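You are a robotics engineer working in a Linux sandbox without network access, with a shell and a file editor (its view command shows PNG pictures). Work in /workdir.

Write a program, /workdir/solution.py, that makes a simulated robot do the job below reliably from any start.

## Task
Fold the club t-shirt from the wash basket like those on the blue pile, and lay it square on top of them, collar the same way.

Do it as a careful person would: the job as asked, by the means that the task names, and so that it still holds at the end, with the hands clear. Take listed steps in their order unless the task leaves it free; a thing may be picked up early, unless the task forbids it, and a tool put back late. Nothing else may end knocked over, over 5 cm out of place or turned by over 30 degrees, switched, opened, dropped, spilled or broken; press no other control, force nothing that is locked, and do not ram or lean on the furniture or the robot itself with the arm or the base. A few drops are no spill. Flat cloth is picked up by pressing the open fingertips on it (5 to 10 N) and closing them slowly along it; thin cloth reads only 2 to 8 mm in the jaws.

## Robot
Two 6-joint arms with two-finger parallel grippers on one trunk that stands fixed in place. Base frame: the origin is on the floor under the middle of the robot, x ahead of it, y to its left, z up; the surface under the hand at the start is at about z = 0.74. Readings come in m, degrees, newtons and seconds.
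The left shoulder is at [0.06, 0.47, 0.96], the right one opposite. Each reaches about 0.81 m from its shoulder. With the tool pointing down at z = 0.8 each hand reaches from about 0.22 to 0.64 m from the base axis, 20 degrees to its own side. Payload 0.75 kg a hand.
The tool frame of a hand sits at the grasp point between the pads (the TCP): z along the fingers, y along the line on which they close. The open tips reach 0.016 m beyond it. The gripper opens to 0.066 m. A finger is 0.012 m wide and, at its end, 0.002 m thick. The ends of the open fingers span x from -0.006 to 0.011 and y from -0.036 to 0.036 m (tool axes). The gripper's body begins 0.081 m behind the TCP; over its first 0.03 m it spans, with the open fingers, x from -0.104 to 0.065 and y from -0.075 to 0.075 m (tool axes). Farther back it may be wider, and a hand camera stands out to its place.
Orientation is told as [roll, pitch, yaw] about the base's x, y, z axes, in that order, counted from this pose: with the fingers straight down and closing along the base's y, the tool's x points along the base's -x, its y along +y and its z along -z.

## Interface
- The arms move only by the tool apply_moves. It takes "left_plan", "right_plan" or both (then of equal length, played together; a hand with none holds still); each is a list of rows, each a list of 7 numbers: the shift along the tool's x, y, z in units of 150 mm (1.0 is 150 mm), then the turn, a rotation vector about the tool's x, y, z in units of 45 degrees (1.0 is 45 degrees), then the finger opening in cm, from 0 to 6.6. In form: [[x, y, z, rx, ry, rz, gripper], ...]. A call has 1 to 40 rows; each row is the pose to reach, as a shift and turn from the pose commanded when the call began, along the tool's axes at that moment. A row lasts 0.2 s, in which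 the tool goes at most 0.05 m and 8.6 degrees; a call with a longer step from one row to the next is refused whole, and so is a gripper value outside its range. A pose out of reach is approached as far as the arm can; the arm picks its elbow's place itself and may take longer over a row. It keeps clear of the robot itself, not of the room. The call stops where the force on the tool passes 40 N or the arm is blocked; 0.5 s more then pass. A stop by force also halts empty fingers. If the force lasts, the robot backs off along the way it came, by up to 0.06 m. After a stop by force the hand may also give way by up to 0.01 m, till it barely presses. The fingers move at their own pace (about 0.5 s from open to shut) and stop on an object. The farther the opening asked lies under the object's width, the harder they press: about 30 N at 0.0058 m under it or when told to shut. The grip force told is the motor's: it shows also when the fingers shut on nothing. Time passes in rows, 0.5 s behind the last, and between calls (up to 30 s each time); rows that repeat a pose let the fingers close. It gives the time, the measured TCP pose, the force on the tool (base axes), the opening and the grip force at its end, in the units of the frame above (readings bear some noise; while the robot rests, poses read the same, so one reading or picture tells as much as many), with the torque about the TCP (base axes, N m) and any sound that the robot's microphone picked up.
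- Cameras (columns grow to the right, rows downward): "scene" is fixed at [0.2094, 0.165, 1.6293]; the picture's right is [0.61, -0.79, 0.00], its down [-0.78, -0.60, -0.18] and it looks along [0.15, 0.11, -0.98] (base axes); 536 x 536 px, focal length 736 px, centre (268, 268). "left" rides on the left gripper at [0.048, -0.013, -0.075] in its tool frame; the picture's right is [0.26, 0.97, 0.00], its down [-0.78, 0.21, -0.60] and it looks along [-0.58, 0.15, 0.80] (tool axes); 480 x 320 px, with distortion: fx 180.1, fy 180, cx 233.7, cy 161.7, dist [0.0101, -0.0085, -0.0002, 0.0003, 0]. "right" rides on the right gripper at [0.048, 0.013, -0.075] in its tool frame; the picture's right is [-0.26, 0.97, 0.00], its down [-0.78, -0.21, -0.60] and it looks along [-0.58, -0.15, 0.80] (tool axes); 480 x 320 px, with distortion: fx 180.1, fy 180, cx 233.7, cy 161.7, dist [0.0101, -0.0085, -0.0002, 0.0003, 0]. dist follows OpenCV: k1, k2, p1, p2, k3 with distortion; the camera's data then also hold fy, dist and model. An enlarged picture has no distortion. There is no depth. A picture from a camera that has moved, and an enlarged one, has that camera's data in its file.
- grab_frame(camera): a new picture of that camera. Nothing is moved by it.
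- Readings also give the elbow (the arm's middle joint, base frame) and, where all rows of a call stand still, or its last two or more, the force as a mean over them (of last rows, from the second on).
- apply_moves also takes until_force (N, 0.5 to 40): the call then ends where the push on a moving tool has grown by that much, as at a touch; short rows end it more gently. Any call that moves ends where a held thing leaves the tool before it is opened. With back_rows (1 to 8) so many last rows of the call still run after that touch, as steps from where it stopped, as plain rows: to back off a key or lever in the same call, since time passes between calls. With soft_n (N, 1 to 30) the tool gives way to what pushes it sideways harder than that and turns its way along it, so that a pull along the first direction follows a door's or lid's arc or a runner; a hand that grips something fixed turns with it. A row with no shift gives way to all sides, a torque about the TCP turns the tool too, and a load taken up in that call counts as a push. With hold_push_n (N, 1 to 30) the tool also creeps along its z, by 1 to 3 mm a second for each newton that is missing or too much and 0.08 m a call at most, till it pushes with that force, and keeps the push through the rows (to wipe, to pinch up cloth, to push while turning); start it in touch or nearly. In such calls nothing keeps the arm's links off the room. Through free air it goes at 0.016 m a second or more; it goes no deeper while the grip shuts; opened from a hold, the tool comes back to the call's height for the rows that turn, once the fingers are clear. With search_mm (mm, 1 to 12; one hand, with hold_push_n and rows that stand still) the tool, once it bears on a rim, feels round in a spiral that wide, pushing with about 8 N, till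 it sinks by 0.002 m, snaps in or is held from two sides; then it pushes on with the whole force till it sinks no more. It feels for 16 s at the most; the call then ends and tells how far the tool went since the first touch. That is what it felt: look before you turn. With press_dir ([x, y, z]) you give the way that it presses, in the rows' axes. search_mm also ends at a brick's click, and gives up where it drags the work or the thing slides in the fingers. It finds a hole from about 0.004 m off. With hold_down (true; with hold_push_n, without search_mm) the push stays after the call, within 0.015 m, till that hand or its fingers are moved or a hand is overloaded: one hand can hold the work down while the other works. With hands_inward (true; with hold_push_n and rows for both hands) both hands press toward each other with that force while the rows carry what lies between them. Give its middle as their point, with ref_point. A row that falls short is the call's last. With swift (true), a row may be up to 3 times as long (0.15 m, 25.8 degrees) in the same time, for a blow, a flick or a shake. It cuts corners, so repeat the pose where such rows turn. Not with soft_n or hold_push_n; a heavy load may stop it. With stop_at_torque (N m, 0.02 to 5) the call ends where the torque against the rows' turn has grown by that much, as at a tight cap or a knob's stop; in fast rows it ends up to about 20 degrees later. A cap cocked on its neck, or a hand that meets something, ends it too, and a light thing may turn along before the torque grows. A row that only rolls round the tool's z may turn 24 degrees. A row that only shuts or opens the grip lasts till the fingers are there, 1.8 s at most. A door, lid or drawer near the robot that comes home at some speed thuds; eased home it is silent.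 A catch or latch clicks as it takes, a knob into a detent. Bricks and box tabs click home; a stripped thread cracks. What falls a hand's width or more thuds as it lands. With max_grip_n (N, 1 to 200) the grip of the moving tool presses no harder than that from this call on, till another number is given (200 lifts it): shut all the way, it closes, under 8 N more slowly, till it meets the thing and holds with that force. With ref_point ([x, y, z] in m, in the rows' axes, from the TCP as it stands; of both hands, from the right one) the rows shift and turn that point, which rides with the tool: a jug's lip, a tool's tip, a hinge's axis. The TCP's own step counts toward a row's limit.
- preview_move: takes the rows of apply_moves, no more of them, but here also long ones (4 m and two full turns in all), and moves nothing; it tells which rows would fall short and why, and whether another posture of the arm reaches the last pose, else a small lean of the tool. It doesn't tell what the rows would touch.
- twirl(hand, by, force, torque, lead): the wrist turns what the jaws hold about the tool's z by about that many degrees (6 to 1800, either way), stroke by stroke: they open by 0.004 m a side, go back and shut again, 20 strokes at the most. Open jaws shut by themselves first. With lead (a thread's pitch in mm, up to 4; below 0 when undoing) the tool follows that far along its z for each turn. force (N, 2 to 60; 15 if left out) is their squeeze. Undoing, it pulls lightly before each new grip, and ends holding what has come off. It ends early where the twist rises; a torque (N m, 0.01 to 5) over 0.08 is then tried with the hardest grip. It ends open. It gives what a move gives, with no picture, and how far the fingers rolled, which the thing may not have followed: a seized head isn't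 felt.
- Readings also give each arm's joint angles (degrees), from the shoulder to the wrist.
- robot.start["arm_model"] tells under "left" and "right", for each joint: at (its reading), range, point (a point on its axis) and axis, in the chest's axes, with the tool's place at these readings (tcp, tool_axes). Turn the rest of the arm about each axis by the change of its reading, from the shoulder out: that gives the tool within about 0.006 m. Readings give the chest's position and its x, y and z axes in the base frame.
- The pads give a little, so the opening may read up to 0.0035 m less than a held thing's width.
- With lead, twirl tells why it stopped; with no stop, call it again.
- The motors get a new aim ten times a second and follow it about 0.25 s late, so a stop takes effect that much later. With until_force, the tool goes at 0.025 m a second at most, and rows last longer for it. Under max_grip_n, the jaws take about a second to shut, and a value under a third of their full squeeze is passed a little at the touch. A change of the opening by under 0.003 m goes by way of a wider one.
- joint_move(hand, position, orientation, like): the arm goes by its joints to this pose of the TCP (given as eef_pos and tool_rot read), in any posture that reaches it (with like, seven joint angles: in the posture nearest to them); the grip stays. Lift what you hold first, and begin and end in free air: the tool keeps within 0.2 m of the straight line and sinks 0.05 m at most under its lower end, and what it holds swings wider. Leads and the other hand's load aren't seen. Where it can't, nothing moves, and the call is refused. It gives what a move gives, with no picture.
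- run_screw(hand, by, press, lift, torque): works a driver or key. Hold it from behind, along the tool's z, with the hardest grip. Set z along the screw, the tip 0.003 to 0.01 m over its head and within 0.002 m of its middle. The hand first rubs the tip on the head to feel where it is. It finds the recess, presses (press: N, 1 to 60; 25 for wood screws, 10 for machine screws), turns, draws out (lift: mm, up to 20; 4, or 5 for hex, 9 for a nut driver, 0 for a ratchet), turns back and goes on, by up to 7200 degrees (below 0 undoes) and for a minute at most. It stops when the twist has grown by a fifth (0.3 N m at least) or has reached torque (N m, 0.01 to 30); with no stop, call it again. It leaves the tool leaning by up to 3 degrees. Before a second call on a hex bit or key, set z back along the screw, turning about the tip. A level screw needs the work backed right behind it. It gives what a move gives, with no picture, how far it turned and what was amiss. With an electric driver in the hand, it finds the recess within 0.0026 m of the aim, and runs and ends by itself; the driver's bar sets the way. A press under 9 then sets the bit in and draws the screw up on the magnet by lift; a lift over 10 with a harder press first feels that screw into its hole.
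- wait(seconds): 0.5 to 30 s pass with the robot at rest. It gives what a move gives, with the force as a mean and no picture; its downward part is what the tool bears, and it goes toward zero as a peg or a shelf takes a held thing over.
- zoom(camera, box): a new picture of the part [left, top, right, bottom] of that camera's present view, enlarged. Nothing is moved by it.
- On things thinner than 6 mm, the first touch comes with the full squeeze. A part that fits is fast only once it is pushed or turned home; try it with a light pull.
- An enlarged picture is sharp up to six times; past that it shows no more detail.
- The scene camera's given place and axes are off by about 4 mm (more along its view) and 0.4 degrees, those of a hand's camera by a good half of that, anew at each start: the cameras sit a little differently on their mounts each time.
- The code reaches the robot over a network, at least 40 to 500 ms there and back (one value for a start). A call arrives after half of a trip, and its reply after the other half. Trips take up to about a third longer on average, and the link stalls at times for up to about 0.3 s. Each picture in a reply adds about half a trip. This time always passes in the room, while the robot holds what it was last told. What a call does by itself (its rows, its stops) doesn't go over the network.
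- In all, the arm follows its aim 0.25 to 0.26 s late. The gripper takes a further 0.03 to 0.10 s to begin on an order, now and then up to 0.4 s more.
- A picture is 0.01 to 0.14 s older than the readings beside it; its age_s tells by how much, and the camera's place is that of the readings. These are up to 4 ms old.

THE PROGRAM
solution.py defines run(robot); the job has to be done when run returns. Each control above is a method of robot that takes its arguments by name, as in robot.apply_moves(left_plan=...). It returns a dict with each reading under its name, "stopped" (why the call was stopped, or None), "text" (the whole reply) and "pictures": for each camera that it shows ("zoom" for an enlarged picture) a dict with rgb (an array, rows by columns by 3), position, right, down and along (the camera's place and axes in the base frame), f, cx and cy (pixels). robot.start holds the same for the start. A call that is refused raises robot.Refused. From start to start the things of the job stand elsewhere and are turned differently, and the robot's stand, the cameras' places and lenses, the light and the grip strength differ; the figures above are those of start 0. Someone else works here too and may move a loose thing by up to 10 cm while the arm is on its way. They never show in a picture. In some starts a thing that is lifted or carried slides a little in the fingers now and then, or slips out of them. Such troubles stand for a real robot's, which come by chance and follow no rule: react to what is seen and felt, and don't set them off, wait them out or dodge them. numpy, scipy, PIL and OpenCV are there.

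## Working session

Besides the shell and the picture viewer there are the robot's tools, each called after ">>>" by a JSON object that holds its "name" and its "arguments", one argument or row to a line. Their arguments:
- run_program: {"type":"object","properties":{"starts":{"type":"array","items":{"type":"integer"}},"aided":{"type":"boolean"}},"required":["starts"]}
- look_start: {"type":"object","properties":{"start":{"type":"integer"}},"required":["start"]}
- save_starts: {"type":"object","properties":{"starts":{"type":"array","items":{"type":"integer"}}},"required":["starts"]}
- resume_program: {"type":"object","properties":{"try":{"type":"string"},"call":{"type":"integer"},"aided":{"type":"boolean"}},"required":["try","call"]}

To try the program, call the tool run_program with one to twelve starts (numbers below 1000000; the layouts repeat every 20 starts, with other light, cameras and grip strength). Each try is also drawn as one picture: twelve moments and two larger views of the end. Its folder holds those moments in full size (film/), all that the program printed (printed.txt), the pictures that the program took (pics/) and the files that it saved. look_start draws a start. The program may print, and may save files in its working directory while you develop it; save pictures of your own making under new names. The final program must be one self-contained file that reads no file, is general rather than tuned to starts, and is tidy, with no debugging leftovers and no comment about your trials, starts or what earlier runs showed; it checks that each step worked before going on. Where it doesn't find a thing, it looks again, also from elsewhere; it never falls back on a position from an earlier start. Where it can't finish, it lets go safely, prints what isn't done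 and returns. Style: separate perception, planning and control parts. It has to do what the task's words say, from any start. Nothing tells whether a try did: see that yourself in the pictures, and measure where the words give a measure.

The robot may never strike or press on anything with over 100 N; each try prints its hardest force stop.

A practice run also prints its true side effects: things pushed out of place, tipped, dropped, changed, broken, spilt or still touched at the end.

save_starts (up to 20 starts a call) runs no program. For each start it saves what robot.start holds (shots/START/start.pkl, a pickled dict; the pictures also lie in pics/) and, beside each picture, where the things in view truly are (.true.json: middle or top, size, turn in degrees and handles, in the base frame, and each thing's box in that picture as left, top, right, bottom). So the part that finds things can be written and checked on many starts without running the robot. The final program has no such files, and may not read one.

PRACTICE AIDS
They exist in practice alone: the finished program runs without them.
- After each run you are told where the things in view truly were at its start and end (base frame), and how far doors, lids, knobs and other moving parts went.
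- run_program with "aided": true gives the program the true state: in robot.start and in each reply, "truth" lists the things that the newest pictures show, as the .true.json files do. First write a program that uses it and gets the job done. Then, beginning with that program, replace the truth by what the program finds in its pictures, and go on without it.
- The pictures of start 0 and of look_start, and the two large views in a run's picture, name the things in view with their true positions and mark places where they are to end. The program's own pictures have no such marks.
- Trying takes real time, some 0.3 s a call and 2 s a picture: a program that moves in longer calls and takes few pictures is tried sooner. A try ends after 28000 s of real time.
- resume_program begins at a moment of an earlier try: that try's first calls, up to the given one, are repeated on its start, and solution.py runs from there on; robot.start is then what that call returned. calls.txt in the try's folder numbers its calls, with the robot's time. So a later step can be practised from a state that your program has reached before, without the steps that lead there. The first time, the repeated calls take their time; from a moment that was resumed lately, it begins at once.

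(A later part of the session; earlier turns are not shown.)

```bash
cd /workdir; sed -n 340,661p src/b_perception.py; cat src/z_debug.py
```

```text
        return place

    def candidates(self, outline, count=30):
        """Places at which much of the outline runs along the edge."""
        ballot, found = Patch.around(self.points.mean(0), 0.5, 0.01), []
        size = len(ballot.xy)
        for yaw in range(-180, 180, 5):
            turned = outline.placed(Place(np.zeros(2), yaw))
            own, seen = np.nonzero(turned.normals @ self.normals.T > 0.95)
            origins = self.points[seen] - turned.points[own]
            cells = np.round((origins - ballot.low) / ballot.cell).astype(int)
            cells = cells[((cells >= 0) & (cells < size)).all(1)]
            votes = np.bincount(cells @ [size, 1], minlength=size * size).reshape(size, size)
            votes = ballot.blur(votes, 0.011)
            for _ in range(2):
                i, j = np.unravel_index(votes.argmax(), votes.shape)
                found.append((votes[i, j], Place(ballot.xy[i, j], yaw)))
                votes[max(i - 4, 0):i + 5, max(j - 4, 0):j + 5] = 0
        found.sort(key=lambda entry: -entry[0])
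        return [self.snap(outline, place) for _, place in found[:count]]


class Cloth:
    """One piece of cloth as it lies on the table."""

    def __init__(self, cover, mask):
        self.cover, patch = cover, cover.patch
        self.cells = patch.xy[mask]
        self.centre = self.cells.mean(0)
        self.area = len(self.cells) * patch.cell ** 2
        print_cells = patch.xy[cover.red & mask]
        self.emblem_area = len(print_cells) * patch.cell ** 2
        self.emblem = print_cells.mean(0) if self.emblem_area > 1e-4 else None
        rings = cv2.findContours(mask.astype(np.uint8), cv2.RETR_EXTERNAL, cv2.CHAIN_APPROX_NONE)[0]
        ring = patch.low + patch.cell * max(rings, key=len)[:, 0, ::-1]
        edge = Outline.of_polygon(ndimage.gaussian_filter1d(ring, 1.2, axis=0, mode='wrap'), 0.004)
        edge = Outline(edge.points + edge.normals * patch.cell / 2, edge.normals)
        in_sight = patch.sample(cover.bare | mask, edge.points + 0.006 * edge.normals) > 0.5
        self.hidden_edge = 0.004 * np.sum(~in_sight)
        self.edge = Edge(*(edge.part(in_sight) if in_sight.sum() > 20 else edge))
        self._distances = patch.cell * cv2.distanceTransform(np.uint8(~mask), cv2.DIST_L2, 5)

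    def distance(self, xy):
        return self.cover.patch.sample(self._distances, xy, beyond=1.0)

    def creases(self):
        """Long straight stretches of the edge that run along the table; the cloth is on their left."""
        hull = cv2.convexHull(self.edge.points.astype(np.float32))
        corners = cv2.approxPolyDP(hull, 0.018, True)[:, 0]
        for start, end in zip(corners, np.roll(corners, -1, 0)):
            if abs(end[1] - start[1]) > 0.22:
                stretch = np.linspace([0, 0], [length(end - start), 0], 40)
                line = self.edge.snap(Outline(stretch, np.tile([0, -1], (40, 1))),
                                      Place(start, bearing(end - start)))
                if 0.004 * np.sum(np.abs(line.to_own(self.edge.points)[:, 1]) < 0.012) > 0.27:
                    yield line

    def tip(self, direction, near=None, within=0.07):
        """The point of the edge that stands out farthest that way, if need be near a given point."""
        points = self.edge.points
        if near is not None:
            distance = length(points - near)
            points = points[distance <= max(within, distance.min())]
        return points[np.argmax(points @ direction)]

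    def corners(self, direction):
        """The corners of the cloth, sharp ones that stand out that way first."""
        def merit(tip):
            fullness = np.sum(length(self.cells - tip) < 0.045) * (self.cover.patch.cell / 0.045) ** 2 / np.pi
            return tip @ direction - 2.5 * max(fullness - 0.3, 0)

        corners = []
        for tip in sorted((self.tip(heading(a)) for a in range(0, 360, 15)), key=merit, reverse=True):
            if all(length(tip - other) > 0.05 for other in corners):
                corners.append(tip)
        return corners

    def inward(self, tip):
        """The direction from a tip into the cloth behind it."""
        return unit(self.cells[length(self.cells - tip) < 0.06].mean(0) - tip)

    def behind(self, tip):
        """Where to pinch to get hold of a tip."""
        return tip + 0.025 * self.inward(tip)


def find_cloths(view, table, thickness, besides=None):
    """The pieces of cloth on the table, the largest first, leaving out the folded `besides`."""
    patch = Patch((table.near - 0.08, table.right + 0.03), (table.far + 0.04, table.left + 0.08), 0.002)
    cover = Cover(view, patch, thickness)
    wanted = cover.cloth if besides is None else cover.cloth & ~besides.holds(patch.xy, 0.012)
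    labels, _ = ndimage.label(wanted)
    areas = np.bincount(labels.ravel())[1:] * patch.cell ** 2
    return [Cloth(cover, labels == k + 1) for k in np.argsort(-areas) if areas[k] > 0.009]


def shift_seen(view, cloth, xy):
    """Where a close view has the cloth round a point, less where the map has it; and the misfit."""
    close = Cover(view, Patch.around(xy, 0.1, 0.002), cloth.cover.thickness)
    weight = np.exp(-0.5 * (length(close.patch.xy - xy) / 0.045) ** 2) * (close.seen & ~close.dark)
    weight = np.float32(weight / max(weight.sum(), 1))
    wide = Patch.around(xy, 0.13, 0.002)
    mapped = wide.blur(cloth.cover.patch.sample(cloth.cover.dye, wide.xy), 0.002)
    dye = close.patch.blur(close.dye, 0.003)
    misfit = (cv2.matchTemplate(mapped ** 2, weight, cv2.TM_CCORR) + np.sum(weight * dye ** 2)
              - 2 * cv2.matchTemplate(mapped, weight * dye, cv2.TM_CCORR))
    shifts = -Patch.around(np.zeros(2), 0.03, 0.002).xy
    best = np.unravel_index(np.argmin(misfit + 15 * length(shifts) ** 2), misfit.shape)
    show('close', view, Patch.around(xy, 0.1, 0.001), None, [cloth.edge.points + shifts[best]], [xy, xy + shifts[best]], f'{shifts[best]} {misfit[best]:.3f}', cloth.cover.thickness)  #DBG
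    return shifts[best], misfit[best]


class Lie:
    """A reading of the cloth as the flat shirt, with what is beyond a crease folded over or under."""

    def __init__(self, cloth, place, crease):
        if crease.to_own(place.to_table([HEM_X / 3, 0]))[1] < 0:
            place = Place(crease.mirror(place.xy), wrap(2 * crease.yaw - place.yaw))
        self.cloth, self.place, self.crease = cloth, place, crease
        flat = SHIRT.placed(place)
        self.beyond = crease.to_own(flat.points)[:, 1] < 0
        outline = flat.mirrored(crease, self.beyond)
        self.agreement = cloth.edge.agreement(outline, 0.012)
        cut = Outline(cloth.edge.points, cloth.edge.normals).part(crease.to_own(cloth.edge.points)[:, 1] > 0.02)
        explained = Edge(*outline).agreement(cut, 0.013).mean()
        missing = np.clip(cloth.distance(outline.points) / 0.04 - 0.25, 0, 1).mean()
        cells = cloth.cells[::197]
        depths = [depth_in(SHIRT_CORNERS, place.to_own(xy)) for xy in (cells, crease.mirror(cells))]
        self.spill = np.mean(np.max(depths, axis=0) < -0.015)
        self.face_up = cloth.emblem is not None and \
            length(cloth.emblem - self.where(EMBLEM)) < 0.09 - 0.045 * min(cloth.emblem_area / EMBLEM_AREA, 1)
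        self.score = explained - missing - self.spill - 0.03 * heading(place.yaw)[1]
        if cloth.emblem_area > 1e-3:
            self.score += 0.1 if self.face_up else -0.2
        self.outline, self.parts = outline, (explained, missing)  #DBG

    def where(self, own, place=None):
        """Where a point of the shirt lies."""
        xy = (place or self.place).to_table(own)
        return xy if self.crease.to_own(xy)[1] > 0 else self.crease.mirror(xy)

    def _is_free(self, own, margin):
        """Whether the part on the other side of the crease leaves this point of the shirt alone."""
        opposite = self.place.to_own(self.crease.mirror(self.place.to_table(own)))
        return depth_in(SHIRT_CORNERS, opposite)[0] < -margin

    def _corner(self, own, inner, within):
        """Where to pinch the corner of the cloth that stands for this corner of the shirt."""
        xy = self.where(own)
        tip = self.cloth.tip(unit(xy - self.where(inner)), xy, within + 0.015)
        return self.cloth.behind(tip) if length(tip - xy) < within else None

    def _on_crease(self, own):
        return self.crease.to_own(self.where(own))[1] < 0.06

    def hem_corner(self, side):
        own = np.array([HEM_X, side * HEM_Y])
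        if self._is_free(own, 0.0) or self._on_crease(own):
            return self._corner(own, own + [0.05, -0.03 * side], 0.075)
        return None

    def cuff_across(self, side):
        """The cuff diagonally across from that hem corner, unless the crease runs between the two."""
        own = CUFF * [1, -side]
        if self._on_crease(own):
            usable = not self._on_crease([HEM_X, side * HEM_Y])
        else:
            usable = self._is_free(own, 0.0)
        return self._corner(own, own + [0, 0.04 * side], 0.045) if usable else None

    def free_shoulder(self, side):
        for own in np.array([(-0.042, 0.115), (-0.032, 0.088), (-0.058, 0.15), (-0.075, 0.18)]) * [1, side]:
            xy, points = self.where(own, self.top), self.cloth.edge.points
            rim = points[length(points - self.where(own + [0.03, 0])).argmin()]
            if self._is_free(own, 0.008) and length(rim - xy) < 0.06:
                inward = self.cloth.inward(rim)
                xy = xy + (0.021 - (xy - rim) @ inward) * inward
                on_cloth = self.cloth.distance(xy) == 0 and length(points - xy).min() > 0.012
                return xy if on_cloth else self.cloth.behind(rim)
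        return None

    def folded(self, side):
        """What share of that side's edge lies close by the crease or beyond it."""
        points = self.place.to_table(SHIRT.points[SHIRT.points[:, 1] * side > 0.1])
        return np.mean(self.crease.to_own(points)[:, 1] < 0.03)

    def _fitted(self, keep, reach):
        keep = keep & ~self.beyond
        return self.cloth.edge.snap(SHIRT.part(keep), self.place, (reach,) * 4) if keep.sum() > 15 else self.place

    @property
    def top(self):
        """The shirt's place as its collar and shoulders have it."""
        x, y = SHIRT.points.T
        return self._fitted((x > -0.06) & (np.abs(y) < 0.17), 0.01)

    def bottom(self, side):
        """The shirt's place as the hem corner of that side has it."""
        x, y = SHIRT.points.T
        return self._fitted((x < -0.28) & (y * side > 0), 0.015)

    def shows(self, x_range, y_range):
        """How well the stretch of the shirt's edge within these own coordinates is seen."""
        x, y = SHIRT.points.T
        keep = (min(x_range) <= x) & (x <= max(x_range)) & (min(y_range) <= y) & (y <= max(y_range))
        return self.agreement[keep].mean()

    def collar(self):
        return self.shows((-0.02, 0.02), (-0.06, 0.06))

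    def shoulder(self, side):
        return self.shows((-0.06, 0.02), (0.055 * side, 0.15 * side))

    def sleeve(self, side):
        return self.shows((-0.19, 0), (0.16 * side, 0.3 * side))

    def flank(self, side):
        return self.shows((-0.41, -0.25), (0.14 * side, 0.2 * side))

    def hem(self, side):
        return self.shows((-0.45, -0.418), (0, 0.155 * side))


def read_lie(cloth):
    """The best reading of the cloth, with no crease or with one along a straight edge."""
    nowhere = Place(cloth.centre - [0, 2], 0.0)
    lies = [Lie(cloth, place, nowhere) for place in cloth.edge.candidates(SHIRT)]
    for crease in cloth.creases():
        crease = crease.shifted(0, -0.004)
        cut = Outline(cloth.edge.points, cloth.edge.normals).part(crease.to_own(cloth.edge.points)[:, 1] > 0.02)
        unfolded = Edge(*np.hstack([cut, cut.mirrored(crease)]))
        lies += [Lie(cloth, place, crease) for place in unfolded.candidates(SHIRT, 60)]
    return max(lies, key=lambda lie: lie.score)


def find_emblem(cover, near, share=0.55):
    """The place of the emblem nearest to `near` of which that share shows, facing about the same way."""
    labels, count = ndimage.label(cover.red)
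    blots = [cover.patch.xy[labels == k + 1] for k in range(count)]
    blots = [cells for cells in blots if len(cells) * cover.patch.cell ** 2 > share * EMBLEM_AREA]
    cells = min(blots, key=lambda cells: length(cells.mean(0) - near.xy), default=None)
    if cells is None or length(cells.mean(0) - near.xy) > 0.125:
        return None
    narrow_way = np.linalg.eigh(np.cov(cells.T))[1][:, 0]
    return Place(cells.mean(0), near.yaw + wrap(bearing(narrow_way) - near.yaw, 180))


class Folded:
    """A shirt that is folded to a rectangle: its middle, its size, and how neat it is."""

    def __init__(self, cloth, yaw=None):
        self.cloth, self.thickness = cloth, cloth.cover.thickness
        sides = cv2.minAreaRect(cloth.cells[::7].astype(np.float32))[1]
        if yaw is not None:
            sides = np.ptp(Place(cloth.centre, yaw).to_own(cloth.edge.points), axis=0)
        outline = folded_outline(max(sides), min(sides) - 0.01)
        places = [p for p in cloth.edge.candidates(outline) if yaw is None or abs(wrap(p.yaw - yaw)) < 45]
        self._measure(max(places, key=lambda p: cloth.edge.agreement(outline.placed(p)).mean(),
                          default=Place(cloth.centre, yaw)))
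        for _ in range(2):
            self._measure(cloth.edge.snap(self.outline, self.neck, reaches=(0.03,) * 4))
        self._judge()

    @property
    def neck(self):
        return self.place.shifted(self.long / 2 - COLLAR_X)

    @property
    def outline(self):
        return folded_outline(self.long, self.wide)

    def _measure(self, place):
        points = place.to_own(self.cloth.edge.points)
        normals = self.cloth.edge.normals @ place.axes.T

        def side(direction):
            facing = normals @ direction
            return np.median(points[facing >= min(0.85, facing.max())] @ direction)

        top, bottom = points[:, 0].max(), -side([-1, 0])
        left, right = side([0, 1]), -side([0, -1])
        self.long, self.wide = max(top - bottom, 0.1), max(left - right, 0.05)
        self.place = place.shifted((top + bottom) / 2, (left + right) / 2)

    def _judge(self):
        cover, points = self.cloth.cover, self.neck.to_own(self.cloth.edge.points)
        depths = depth_in(self.outline.points, points[points[:, 0] < -0.025])
        self.bulge, self.dent = -depths.min(initial=0), depths.max(initial=0)
        furrows = cover.patch.xy[cover.furrows()]
        from_neck = length(furrows - self.neck.xy)
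        emblem = find_emblem(cover, self.neck.shifted(*EMBLEM))
        on_show = self.holds(furrows, -0.018) & (from_neck > 0.06) & (from_neck < 0.22) \
            & (np.abs((emblem or self.neck).to_own(furrows)[:, 1]) < 0.06)
        self.wrinkled = on_show.sum() * cover.patch.cell ** 2
        self.emblem = emblem and Place(self.neck.to_own(emblem.xy), emblem.yaw - self.place.yaw)

    def holds(self, xy, margin=0.0):
        half = np.array([self.long, self.wide]) / 2 + margin
        return (np.abs(self.place.to_own(xy)) <= half).all(-1)

    def surroundings(self, margin):
        """The corners of a rectangle that leaves that margin round the shirt."""
        half = np.array([self.long, self.wide]) / 2 + margin
        return self.place.to_table(half * [(1, 1), (-1, 1), (-1, -1), (1, -1)])

    def follow(self, view, table):
        """The shirt as it lies now, near its place and maybe touching another; None if it lost its shape."""
        cloths = find_cloths(view, table, self.thickness)
        emblem = cloths and find_emblem(cloths[0].cover, self.neck.shifted(*self.emblem.xy), 0.3)
        if not emblem:
            return None
        cloth = min(cloths, key=lambda cloth: cloth.distance(emblem.xy))
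        neck = Place(emblem.xy, emblem.yaw - self.emblem.yaw).shifted(*-self.emblem.xy)
        guess = neck  #DBG
        neck = cloth.edge.snap(self.outline, neck, reaches=(0.01,) * 4)
        log('follow', neck.shifted(COLLAR_X - self.long / 2), guess.to_own(neck.xy), round(neck.yaw - guess.yaw, 1), cloth.edge.agreement(self.outline.placed(neck)).mean().round(2))  #DBG
        if cloth.edge.agreement(self.outline.placed(neck)).mean() < 0.45:
            return None
        moved = copy(self)
        moved.cloth, moved.place = cloth, neck.shifted(COLLAR_X - self.long / 2)
        cloth.view = view  #DBG
        return moved
import time as _time
_dbg = {'file': None, 'n': 0}
np.set_printoptions(precision=3, suppress=True, linewidth=250, legacy='1.25')
def log(*a):
    if _dbg['file'] is None: _dbg['file'] = open('log.txt', 'w')
    print(*a, file=_dbg['file'], flush=True)
def lie_text(l):
    f = lambda g: f'{g(-1):.1f}/{g(1):.1f}'
    return f'sc {l.score:.2f}={l.parts[0]:.2f}-{l.parts[1]:.2f} sp {l.spill:.2f} yaw {l.place.yaw:.0f} up {int(l.face_up)} A {l.cloth.area:.3f}|co {l.collar():.1f} sh {f(l.shoulder)} sl {f(l.sleeve)}|fl {f(l.flank)} he {f(l.hem)}'
def draw(view, patch, cloth=None, shapes=(), marks=(), text='', h=0.004):
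    c, seen = view.top(patch, h)
    im = np.ascontiguousarray((215 * np.clip(c, 0, 1.2) ** 0.8 * (0.45 + 0.55 * seen[..., None])).clip(0, 255).astype(np.uint8)[::-1, ::-1])
    px = lambda p: (int(round(im.shape[1] - 1 - (p[1] - patch.low[1]) / patch.cell)), int(round(im.shape[0] - 1 - (p[0] - patch.low[0]) / patch.cell)))
    if cloth is not None:
        for p in cloth.edge.points: cv2.circle(im, px(p), 0, (0, 255, 0), -1)
    for s in shapes:
        for p in s: cv2.circle(im, px(p), 1, (255, 0, 0), -1)
    for k, p in enumerate(marks): cv2.circle(im, px(p), 4, ((255, 255, 0), (255, 0, 255))[k % 2], 2)
    for k, t in enumerate(text.split('|')):
        cv2.putText(im, t, (2, 11 + 12 * k), 0, 0.38, (255, 255, 255), 3); cv2.putText(im, t, (2, 11 + 12 * k), 0, 0.38, (0, 0, 0), 1)
    return im
def show(name, *a, **k):
    _dbg['n'] += 1
    cv2.imwrite(f"d{_dbg['n']:03d}_{name}.png", draw(*a, **k)[..., ::-1])
WORK = Patch((0.17, -0.52), (0.77, 0.18), 0.0025)
import pickle as _pickle, os as _os, copy as _copy
def note_truth(reply):
    for t in reply.get('truth') or []:
        if t['name'].startswith('blue club'): _dbg['truth'] = t
    _dbg['others'] = [t for t in reply.get('truth') or [] if t['name'].startswith('folded')] or _dbg.get('others', [])
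def truth_text():
    t = _dbg.get('truth')
    return f"TRUE {t['own_corners']} neck {t['neck']} top {t['top_z']} box {[c[:2] for c in t.get('corners', [])]}" if t else ''
def pile_text():
    return ' '.join(f"{t['centre']} {t['yaw'] + 90:.0f}" for t in _dbg.get('others', []))
def label_truth(im, patch):
    t = _dbg.get('truth')
    if t:
        for n, p in zip(('H0', 'H1', 'S2', 'S3', 'N'), t['own_corners'] + [t['neck']]):
            q = (int(im.shape[1] - 1 - (p[1] - patch.low[1]) / patch.cell), int(im.shape[0] - 1 - (p[0] - patch.low[0]) / patch.cell))
            cv2.circle(im, q, 2, (0, 0, 0), -1); cv2.putText(im, n, (q[0] + 3, q[1] - 2), 0, 0.36, (0, 0, 0), 1)
def show(name, view, patch, *a, **k):
    _dbg['n'] += 1
    im = draw(view, patch, *a, **k)
    if name not in ('close', 'basket', 'pile'): label_truth(im, patch)
    cv2.imwrite(f"d{_dbg['n']:03d}_{name}.png", im[..., ::-1])
def dump(name, view, table):
    d = dict(view.__dict__); d['colour'] = np.float16(d['colour'])
    _pickle.dump(dict(view=d, table=table._asdict(), truth=_dbg.get('truth')), open(f"d{_dbg['n']:03d}_{name}.pkl", 'wb'))
def show_lie(job, lie, move):
    act = move.name.upper() + (f'{move.way:+d}' if move.name == 'side' else '')
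    log('LIE', act, lie_text(lie), truth_text())
    show('lie', lie.cloth.view, WORK, None, [lie.outline.points[::2]], [g.xy for g in move.grips], f'|{act} {lie.score:.2f} A {lie.cloth.area:.3f} up {int(lie.face_up)}')
    dump('lie', lie.cloth.view, job.table)
def show_folded(name, view, f, other=None):
    em = f.emblem and f'{((f.emblem.xy - EMBLEM) * 1000).round().astype(int)} {f.emblem.yaw:.0f}'
    text = f'|{name} {f.place.xy} {f.place.yaw:.1f}|L {f.long:.3f} W {f.wide:.3f} b {f.bulge:.3f} d {f.dent:.3f}|em {em} wr {f.wrinkled * 1e4:.1f}'
    log('FOLDED', text, truth_text() if name != 'pile' else '')
    if name in ('pile', 'top'): log('PILE', pile_text())
    r = 0.26 if name == 'strip' else 0.182
    show(name, view, Patch(f.place.xy - [r, r * 16 / 13], f.place.xy + [r - 1e-6, r * 16 / 13 - 1e-6], r / 130), f.cloth, [g.neck.to_table(g.outline.points) for g in (f, other) if g], [], text, f.cloth.cover.thickness)
    dump(name, view, _dbg['job'].table)
def show_pair(view, packet, pile):
    own = pile.place.to_own(packet.place.xy)
    if packet is not pile: log('NOTE', f'rel {(own * 1000).round().astype(int)} {packet.place.yaw - pile.place.yaw:.1f}')
    if packet is not pile or pile.thickness == STACK: log(truth_text())
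    log('PILE seen', pile.place.xy, round(pile.place.yaw, 1), pile_text())
    c = (packet.place.xy + pile.place.xy) / 2
    show('pair', view, Patch(c - [.26, .32], c + [.26 - 1e-6, .32 - 1e-6], .002), None, [g.neck.to_table(g.outline.points) for g in (packet, pile)], [], f'|{own} {packet.place.yaw - pile.place.yaw:.1f}', .02)
    dump('pair', view, _dbg['job'].table)
X = dict(@X@)
LOOSE = @LOOSE@
STOP_BEFORE = @STOP@
MAX_CLOCK = @CLOCK@
RESUME = @RESUME@
def _plain(v):
    if isinstance(v, Place): return ('Place', v.xy, v.yaw)
    if isinstance(v, Table): return ('Table', v._asdict())
    if isinstance(v, Folded): return ('Folded', {k: _plain(x) for k, x in v.__dict__.items() if k != 'cloth'})
    return v
def _unplain(v):
    if isinstance(v, tuple) and v and isinstance(v[0], str):
        if v[0] == 'Place': return Place(*v[1:])
        if v[0] == 'Table': return Table(v[1]['near'], v[1]['left'])
        if v[0] == 'Folded':
            f = Folded.__new__(Folded); f.__dict__.update({k: _unplain(x) for k, x in v[1].items()}); return f
    return v
def dbg_step(job, step):
    clock = _dbg.get('clock', 0); _dbg['job'] = job
    log(f'STEP {step.__name__} at {clock}')
    st = {k: _plain(v) for k, v in job.__dict__.items() if k not in ('hands', 'plan')}
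    _dbg.setdefault('states', []).append((clock, step.__name__, st, [(tuple(a.told), a.table_offset) for a in job.hands.arms]))
    _pickle.dump(_dbg['states'], open('states.pkl', 'wb'))
    _dbg['stop'] = _dbg.get('stop') or step.__name__ in STOP_BEFORE or clock > MAX_CLOCK and step.__name__ in ('spread', 'start_over')
    return _dbg['stop']
def dbg_watch(hands, path):
    for pair in path:
        hands.move_both([pair], 0.03)
        for c in ('right', 'scene'): note_truth(hands.robot.grab_frame(camera=c))
        t = _dbg['truth']; log('   W', t['own_corners'], t['neck'], pile_text())
    return path[-1:] * 2 + [[p._replace(p=p.p - 0.001 * UP) for p in path[-1]]]
def dbg_side(hands):
    if 'side' not in _dbg:
        k = hands.left.kinematics; p = at((0.26, -0.05), 0.22)
        hands.travel({hands.left: Pose(p, pointing(k.azimuth(p), 14), OPEN)}); hands.pause()
        v = hands.view('left'); c = _dbg['job'].pile.place
        _dbg['side'] = v.box_around(c.to_table([(-.15, -.15), (.33, .2), (-.15, .2), (.33, -.15)]))
        b = _dbg['side']; d = min(12, b[1]); _dbg['side'] = [b[0], b[1] - d, b[2], b[3] - d]
    hands.robot.zoom(camera='left', box=_dbg['side'])
def dbg_transfer(hands, path, shift):
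    dbg_side(hands)
    for pose in path[:-1]:
        hands.move({hands.right: [pose._replace(p=pose.p + shift)]}); dbg_side(hands)
    return path[-1:]
def dbg_resume(job):
    if not RESUME: return None
    clock = job.hands.robot.start['clock']
    c, name, st, arms = min(_pickle.load(open(RESUME + '/states.pkl', 'rb')), key=lambda s: abs(s[0] - clock))
    log('resumed', clock, c, name); _dbg['clock'] = clock
    job.__dict__.update({k: _unplain(v) for k, v in st.items()})
    for a, (told, off) in zip(job.hands.arms, arms): a.told, a.table_offset = Pose(*told), off
    job.plan = Planner(job.hands.left.kinematics, job.hands.right.kinematics, job.table); _dbg['job'] = job
    job.pile_home = job.pile_home or job.pile.place
    for a in job.hands.arms: a.told_is_guess = 'top' not in st
    return getattr(job, {'fold_across': 'halve'}.get(name, name))
def dbg_predrag(job, strip):
    keep = dict(X); X.update(extra=0.17, stops=[(0, .03, .5), (-.02, .03, .5), (-.045, .03, .5)])
    try: return job.plan.half_fold(strip, job.pile)
    finally: X.update(keep)
```

```bash
cd /workdir; ls dev; ls runs | tail -30
```

```text
X.txt
__pycache__
at.py
build.py
ctl.py
e2.py
e3.py
e4.py
e5.py
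e6.py
ex.py
gaps.py
kin.py
lg.sh
mkdata.py
mock.py
mock2.py
mont.py
pairs.py
rb.py
show.sh
sub.py
sum.py
t1.py
t2.py
t3.py
t4.py
t5.py
t6.py
t7.py
t8.py
t9.py
tf.sh
top.py
tr.py
vis.py
054_start181
054_start182
054_start183
054_start185
054_start186
055_start181
056_start202
056_start203
056_start204
056_start207
056_start208
056_start210
057_start220
057_start222
057_start223
057_start227
057_start229
057_start238
058_start222
059_start222
060_start223
061_start223
062_start223
063_start223
064_start240
064_start242
064_start244
064_start249
064_start250
064_start255
```

```bash
cd /workdir; cat dev/sum.py; python3 dev/sum.py 064; cat dev/sub.py; cat dev/mont.py
```

```text
import sys,re,glob
for d in sorted(glob.glob(f'/workdir/runs/{sys.argv[1]}_*')):
    out=[]; gaps={}
    def flush():
        if gaps and out: out[-1]+='('+' '.join(f'{h}{g}' for h,g in gaps.items())+')'
        gaps.clear()
    for l in open(d+'/log.txt'):
        w=l.split()
        if l.startswith('LIE'): flush(); out.append(f"{w[1]} {w[3].split('=')[0]} A{re.search(r' A 0([.0-9]+)',l)[1]}")
        elif l.startswith('STEP'):
            flush()
            if w[1] not in ('spread','survey','park_basket','return_basket'): out.append(f'{w[1]}@{float(w[3]):.0f}')
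            step=w[1]
        elif l.startswith('SETBACK'): flush(); out.append('!!'+l[8:60].strip())
        elif l.startswith('END'): flush(); out.append(l.strip())
        elif l.startswith('NOTE'): flush(); out.append(l[5:].strip())
        elif l.startswith('FOLDED') and 'pile' not in l: flush(); out.append(re.sub(r'\s+',' ',l.split('TRUE')[0].split('|',2)[2].replace('|',' ').replace('0.','.')).strip())
        m=re.match(r'\s+[\d.]+ ([lr]) .* gap ([\d.]+)',l)
        if m and float(m[2])<15 and out and 'basket' not in step: gaps.setdefault(m[1],m[2])
    flush(); print('==',d.split('start')[1],' | '.join(out))
== 240 DRAG -0.27 A.043(r2.5) | ENDS 0.24 A.050(r6.2 l3.9) | DRAG 0.63 A.058(r0.0) | !!a pinch came up empty(r0.0) | DRAG 0.63 A.058(r0.0) | !!a pinch came up empty(r0.0) | DRAG 0.61 A.058(r5.0) | ENDS 0.19 A.047(r3.9 l4.2) | SIDE-1 0.73 A.075(r4.2 l3.4) | DRAG 0.38 A.059(r3.9) | ENDS 0.44 A.060(r4.5 l5.3) | DRAG 0.43 A.060(r3.1) | SIDE-1 0.60 A.072(r6.7 l3.1) | tidy_up@344 | END 343.8 the shirt is not folded on the pile
== 242 DRAG -0.22 A.043(r5.3) | ENDS 0.09 A.049(r5.5 l3.6) | SIDE+1 1.01 A.087(r2.0 l2.9) | DRAG -0.22 A.234(r8.5) | ENDS -0.08 A.231 | !!the cloth is not where it was seen | DRAG -0.14 A.244(r4.6) | ENDS -0.13 A.245 | !!the cloth is not where it was seen | DRAG -0.08 A.242(r7.1) | DRAG -0.07 A.235(r5.6) | tidy_up@353 | END 353.0 the shirt is not folded on the pile
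== 244 DRAG -0.17 A.048(r4.2) | ENDS 0.40 A.060(r3.3 l3.5) | SIDE+1 1.05 A.103(r3.2 l5.8) | SIDE-1 0.51 A.122(r3.3 l3.9) | SIDE+1 1.07 A.131(r4.2 l6.0) | FOLD 1.07 A.133(r4.0 l3.9) | halve@205 | L .438 W .163 b .006 d .009 em [-2 9] 2 wr .0 | wrong width 0.8(l7.3 r7.3) | stage@229 | L .271 W .168 b .010 d .009 em [-3 8] 2 wr .0 | sticking out 0.8, wrong length 1.2 | stage@245 | L .137 W .170 b .006 d .011 em None wr .0 | emblem not on top inf | DRAG -0.07 A.038(r3.9) | DRAG 0.10 A.049(r3.3) | ENDS 0.10 A.069(r4.7 l5.8) | tidy_up@338 | END 337.7 the shirt is not folded on the pile
== 249 DRAG -0.26 A.045(r3.6) | ENDS 0.26 A.055(r6.5 l5.1) | DRAG 0.41 A.063(r1.7) | ENDS 0.47 A.067(r5.3 l4.9) | SIDE-1 0.77 A.082(r3.1 l3.6) | SIDE+1 0.33 A.107(r3.2 l3.1) | SIDE-1 1.01 A.125(r3.4 l3.9) | SIDE+1 0.98 A.123(r3.1 l3.6) | SIDE-1 1.00 A.121(r3.2 l3.2) | SIDE+1 1.07 A.125(r3.2 l3.6) | tidy_up@365 | END 365.3 the shirt is not folded on the pile
== 250 DRAG -0.30 A.040(r3.4) | ENDS 0.18 A.052(r4.4 l3.6) | SIDE+1 1.07 A.097(r5.7 l3.4) | SIDE-1 1.02 A.123(r3.1 l2.1) | SIDE+1 1.06 A.128(r3.4 l0.0) | SIDE-1 0.81 A.126(r3.6 l6.5) | SIDE+1 1.04 A.117(r3.6 l2.9) | SIDE-1 0.88 A.116(r3.4 l2.6) | SIDE+1 0.93 A.109(r3.4 l2.3) | tidy_up@348 | END 348.2 the shirt is not folded on the pile
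== 255 DRAG -0.30 A.039(r8.2) | ENDS 0.36 A.057(r3.8 l3.8) | SIDE+1 0.92 A.089(r3.4 l3.2) | DRAG 0.24 A.111(r2.2) | ENDS 0.48 A.064(r7.2 l3.5) | SIDE-1 0.93 A.089(r5.8 l3.1) | SIDE+1 0.58 A.092(r3.2 l5.6) | SIDE-1 0.89 A.118(r3.0 l3.8) | SIDE+1 1.07 A.126(r3.0 l1.9) | FOLD 1.00 A.124(r3.8 l2.4) | halve@362 | L .431 W .168 b .008 d .023 em [ -8 -10] 4 wr .0 | fine(l0.4 r4.3) | stage@391 | L .272 W .171 b .014 d .007 em [-12 -8] 9 wr .0 | askew 1.3, sticking out 1.1, wrong length 1.2 | stage@411 | L .252 W .174 b .008 d .022 em [ 6 -3] 10 wr .0 | askew 1.5, not square 1.4 | fetch_pile@419 | !!stopped in row 2 (right hand): the force on the tool | fetch_pile@445 | push err [ 9 25] 2.9 | push err [-1 22] 1.1 | push err [ 4 15] -0.5 | stack@544 | rel [280 -28] -23.9 | !!the folded shirt is out of reach | stack@544 | rel [280 -28] -23.8 | !!the folded shirt is out of reach | stack@544 | rel [280 -28] -23.9 | !!the folded shirt is out of reach | stack@544 | rel [280 -28] -23.9 | !!the folded shirt is out of reach | stack@544 | rel [280 -28] -23.9 | !!the folded shirt is out of reach | stack@544 | rel [280 -28] -23.8 | !!the folded shirt is out of reach | stack@544 | rel [280 -28] -23.9 | !!the folded shirt is out of reach | stack@544 | rel [280 -28] -23.9 | !!the folded shirt is out of reach | stack@544 | rel [280 -28] -23.9 | !!the folded shirt is out of reach | tidy_up@544 | !!stopped in row 2 (left hand): the force on the tool | tidy_up@592 | !![ 0.51 -0.06  0.76] is out of reach | tidy_up@615 | !![ 0.51 -0.06  0.76] is out of reach | tidy_up@636 | !![ 0.51 -0.06  0.76] is out of reach | tidy_up@657 | !!a pose was out of reach | END 737.1 the shirt is not folded on the pile
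import glob
def sub(old,new,n=1):
    hits=[(f,open(f).read()) for f in glob.glob('/workdir/src/*.py')]; hits=[(f,s) for f,s in hits if old in s]
    assert sum(s.count(old) for f,s in hits)==n,(old[:70],[(f,s.count(old)) for f,s in hits])
    for f,s in hits: open(f,'w').write(s.replace(old,new))
def between(a,b,new):
    hits=[(f,open(f).read()) for f in glob.glob('/workdir/src/*.py')]; hits=[(f,s) for f,s in hits if a in s]
    assert len(hits)==1 and hits[0][1].count(a)==1,(a,len(hits))
    f,s=hits[0]; i=s.index(a); j=s.index(b,i+1) if b else len(s); open(f,'w').write(s[:i]+new+s[j:])
import sys,glob,os
from PIL import Image, ImageDraw
# usage: mont.py out cols width files...
out,cols,w=sys.argv[1],int(sys.argv[2]),int(sys.argv[3]); fs=sys.argv[4:]
ims=[Image.open(f).convert('RGB').rotate(180*bool(os.environ.get('FLIP') and 'zoom' in f)) for f in fs]
h=int(w*ims[0].height/ims[0].width)
M=Image.new('RGB',(w*cols,h*((len(ims)+cols-1)//cols)))
for i,(f,im) in enumerate(zip(fs,ims)):
    s=min(w/im.width,h/im.height); im=im.resize((int(im.width*s),int(im.height*s)),Image.LANCZOS)
    ps=f.split('/'); lab=(next((p for p in ps if '_start' in p),'')+' '+ps[-1])[:-4]
    d=ImageDraw.Draw(im); d.rectangle((0,0,6*len(lab),11),fill='black'); d.text((1,0),lab,fill='yellow')
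    M.paste(im,(w*(i%cols),h*(i//cols)))
M.save(out)
```

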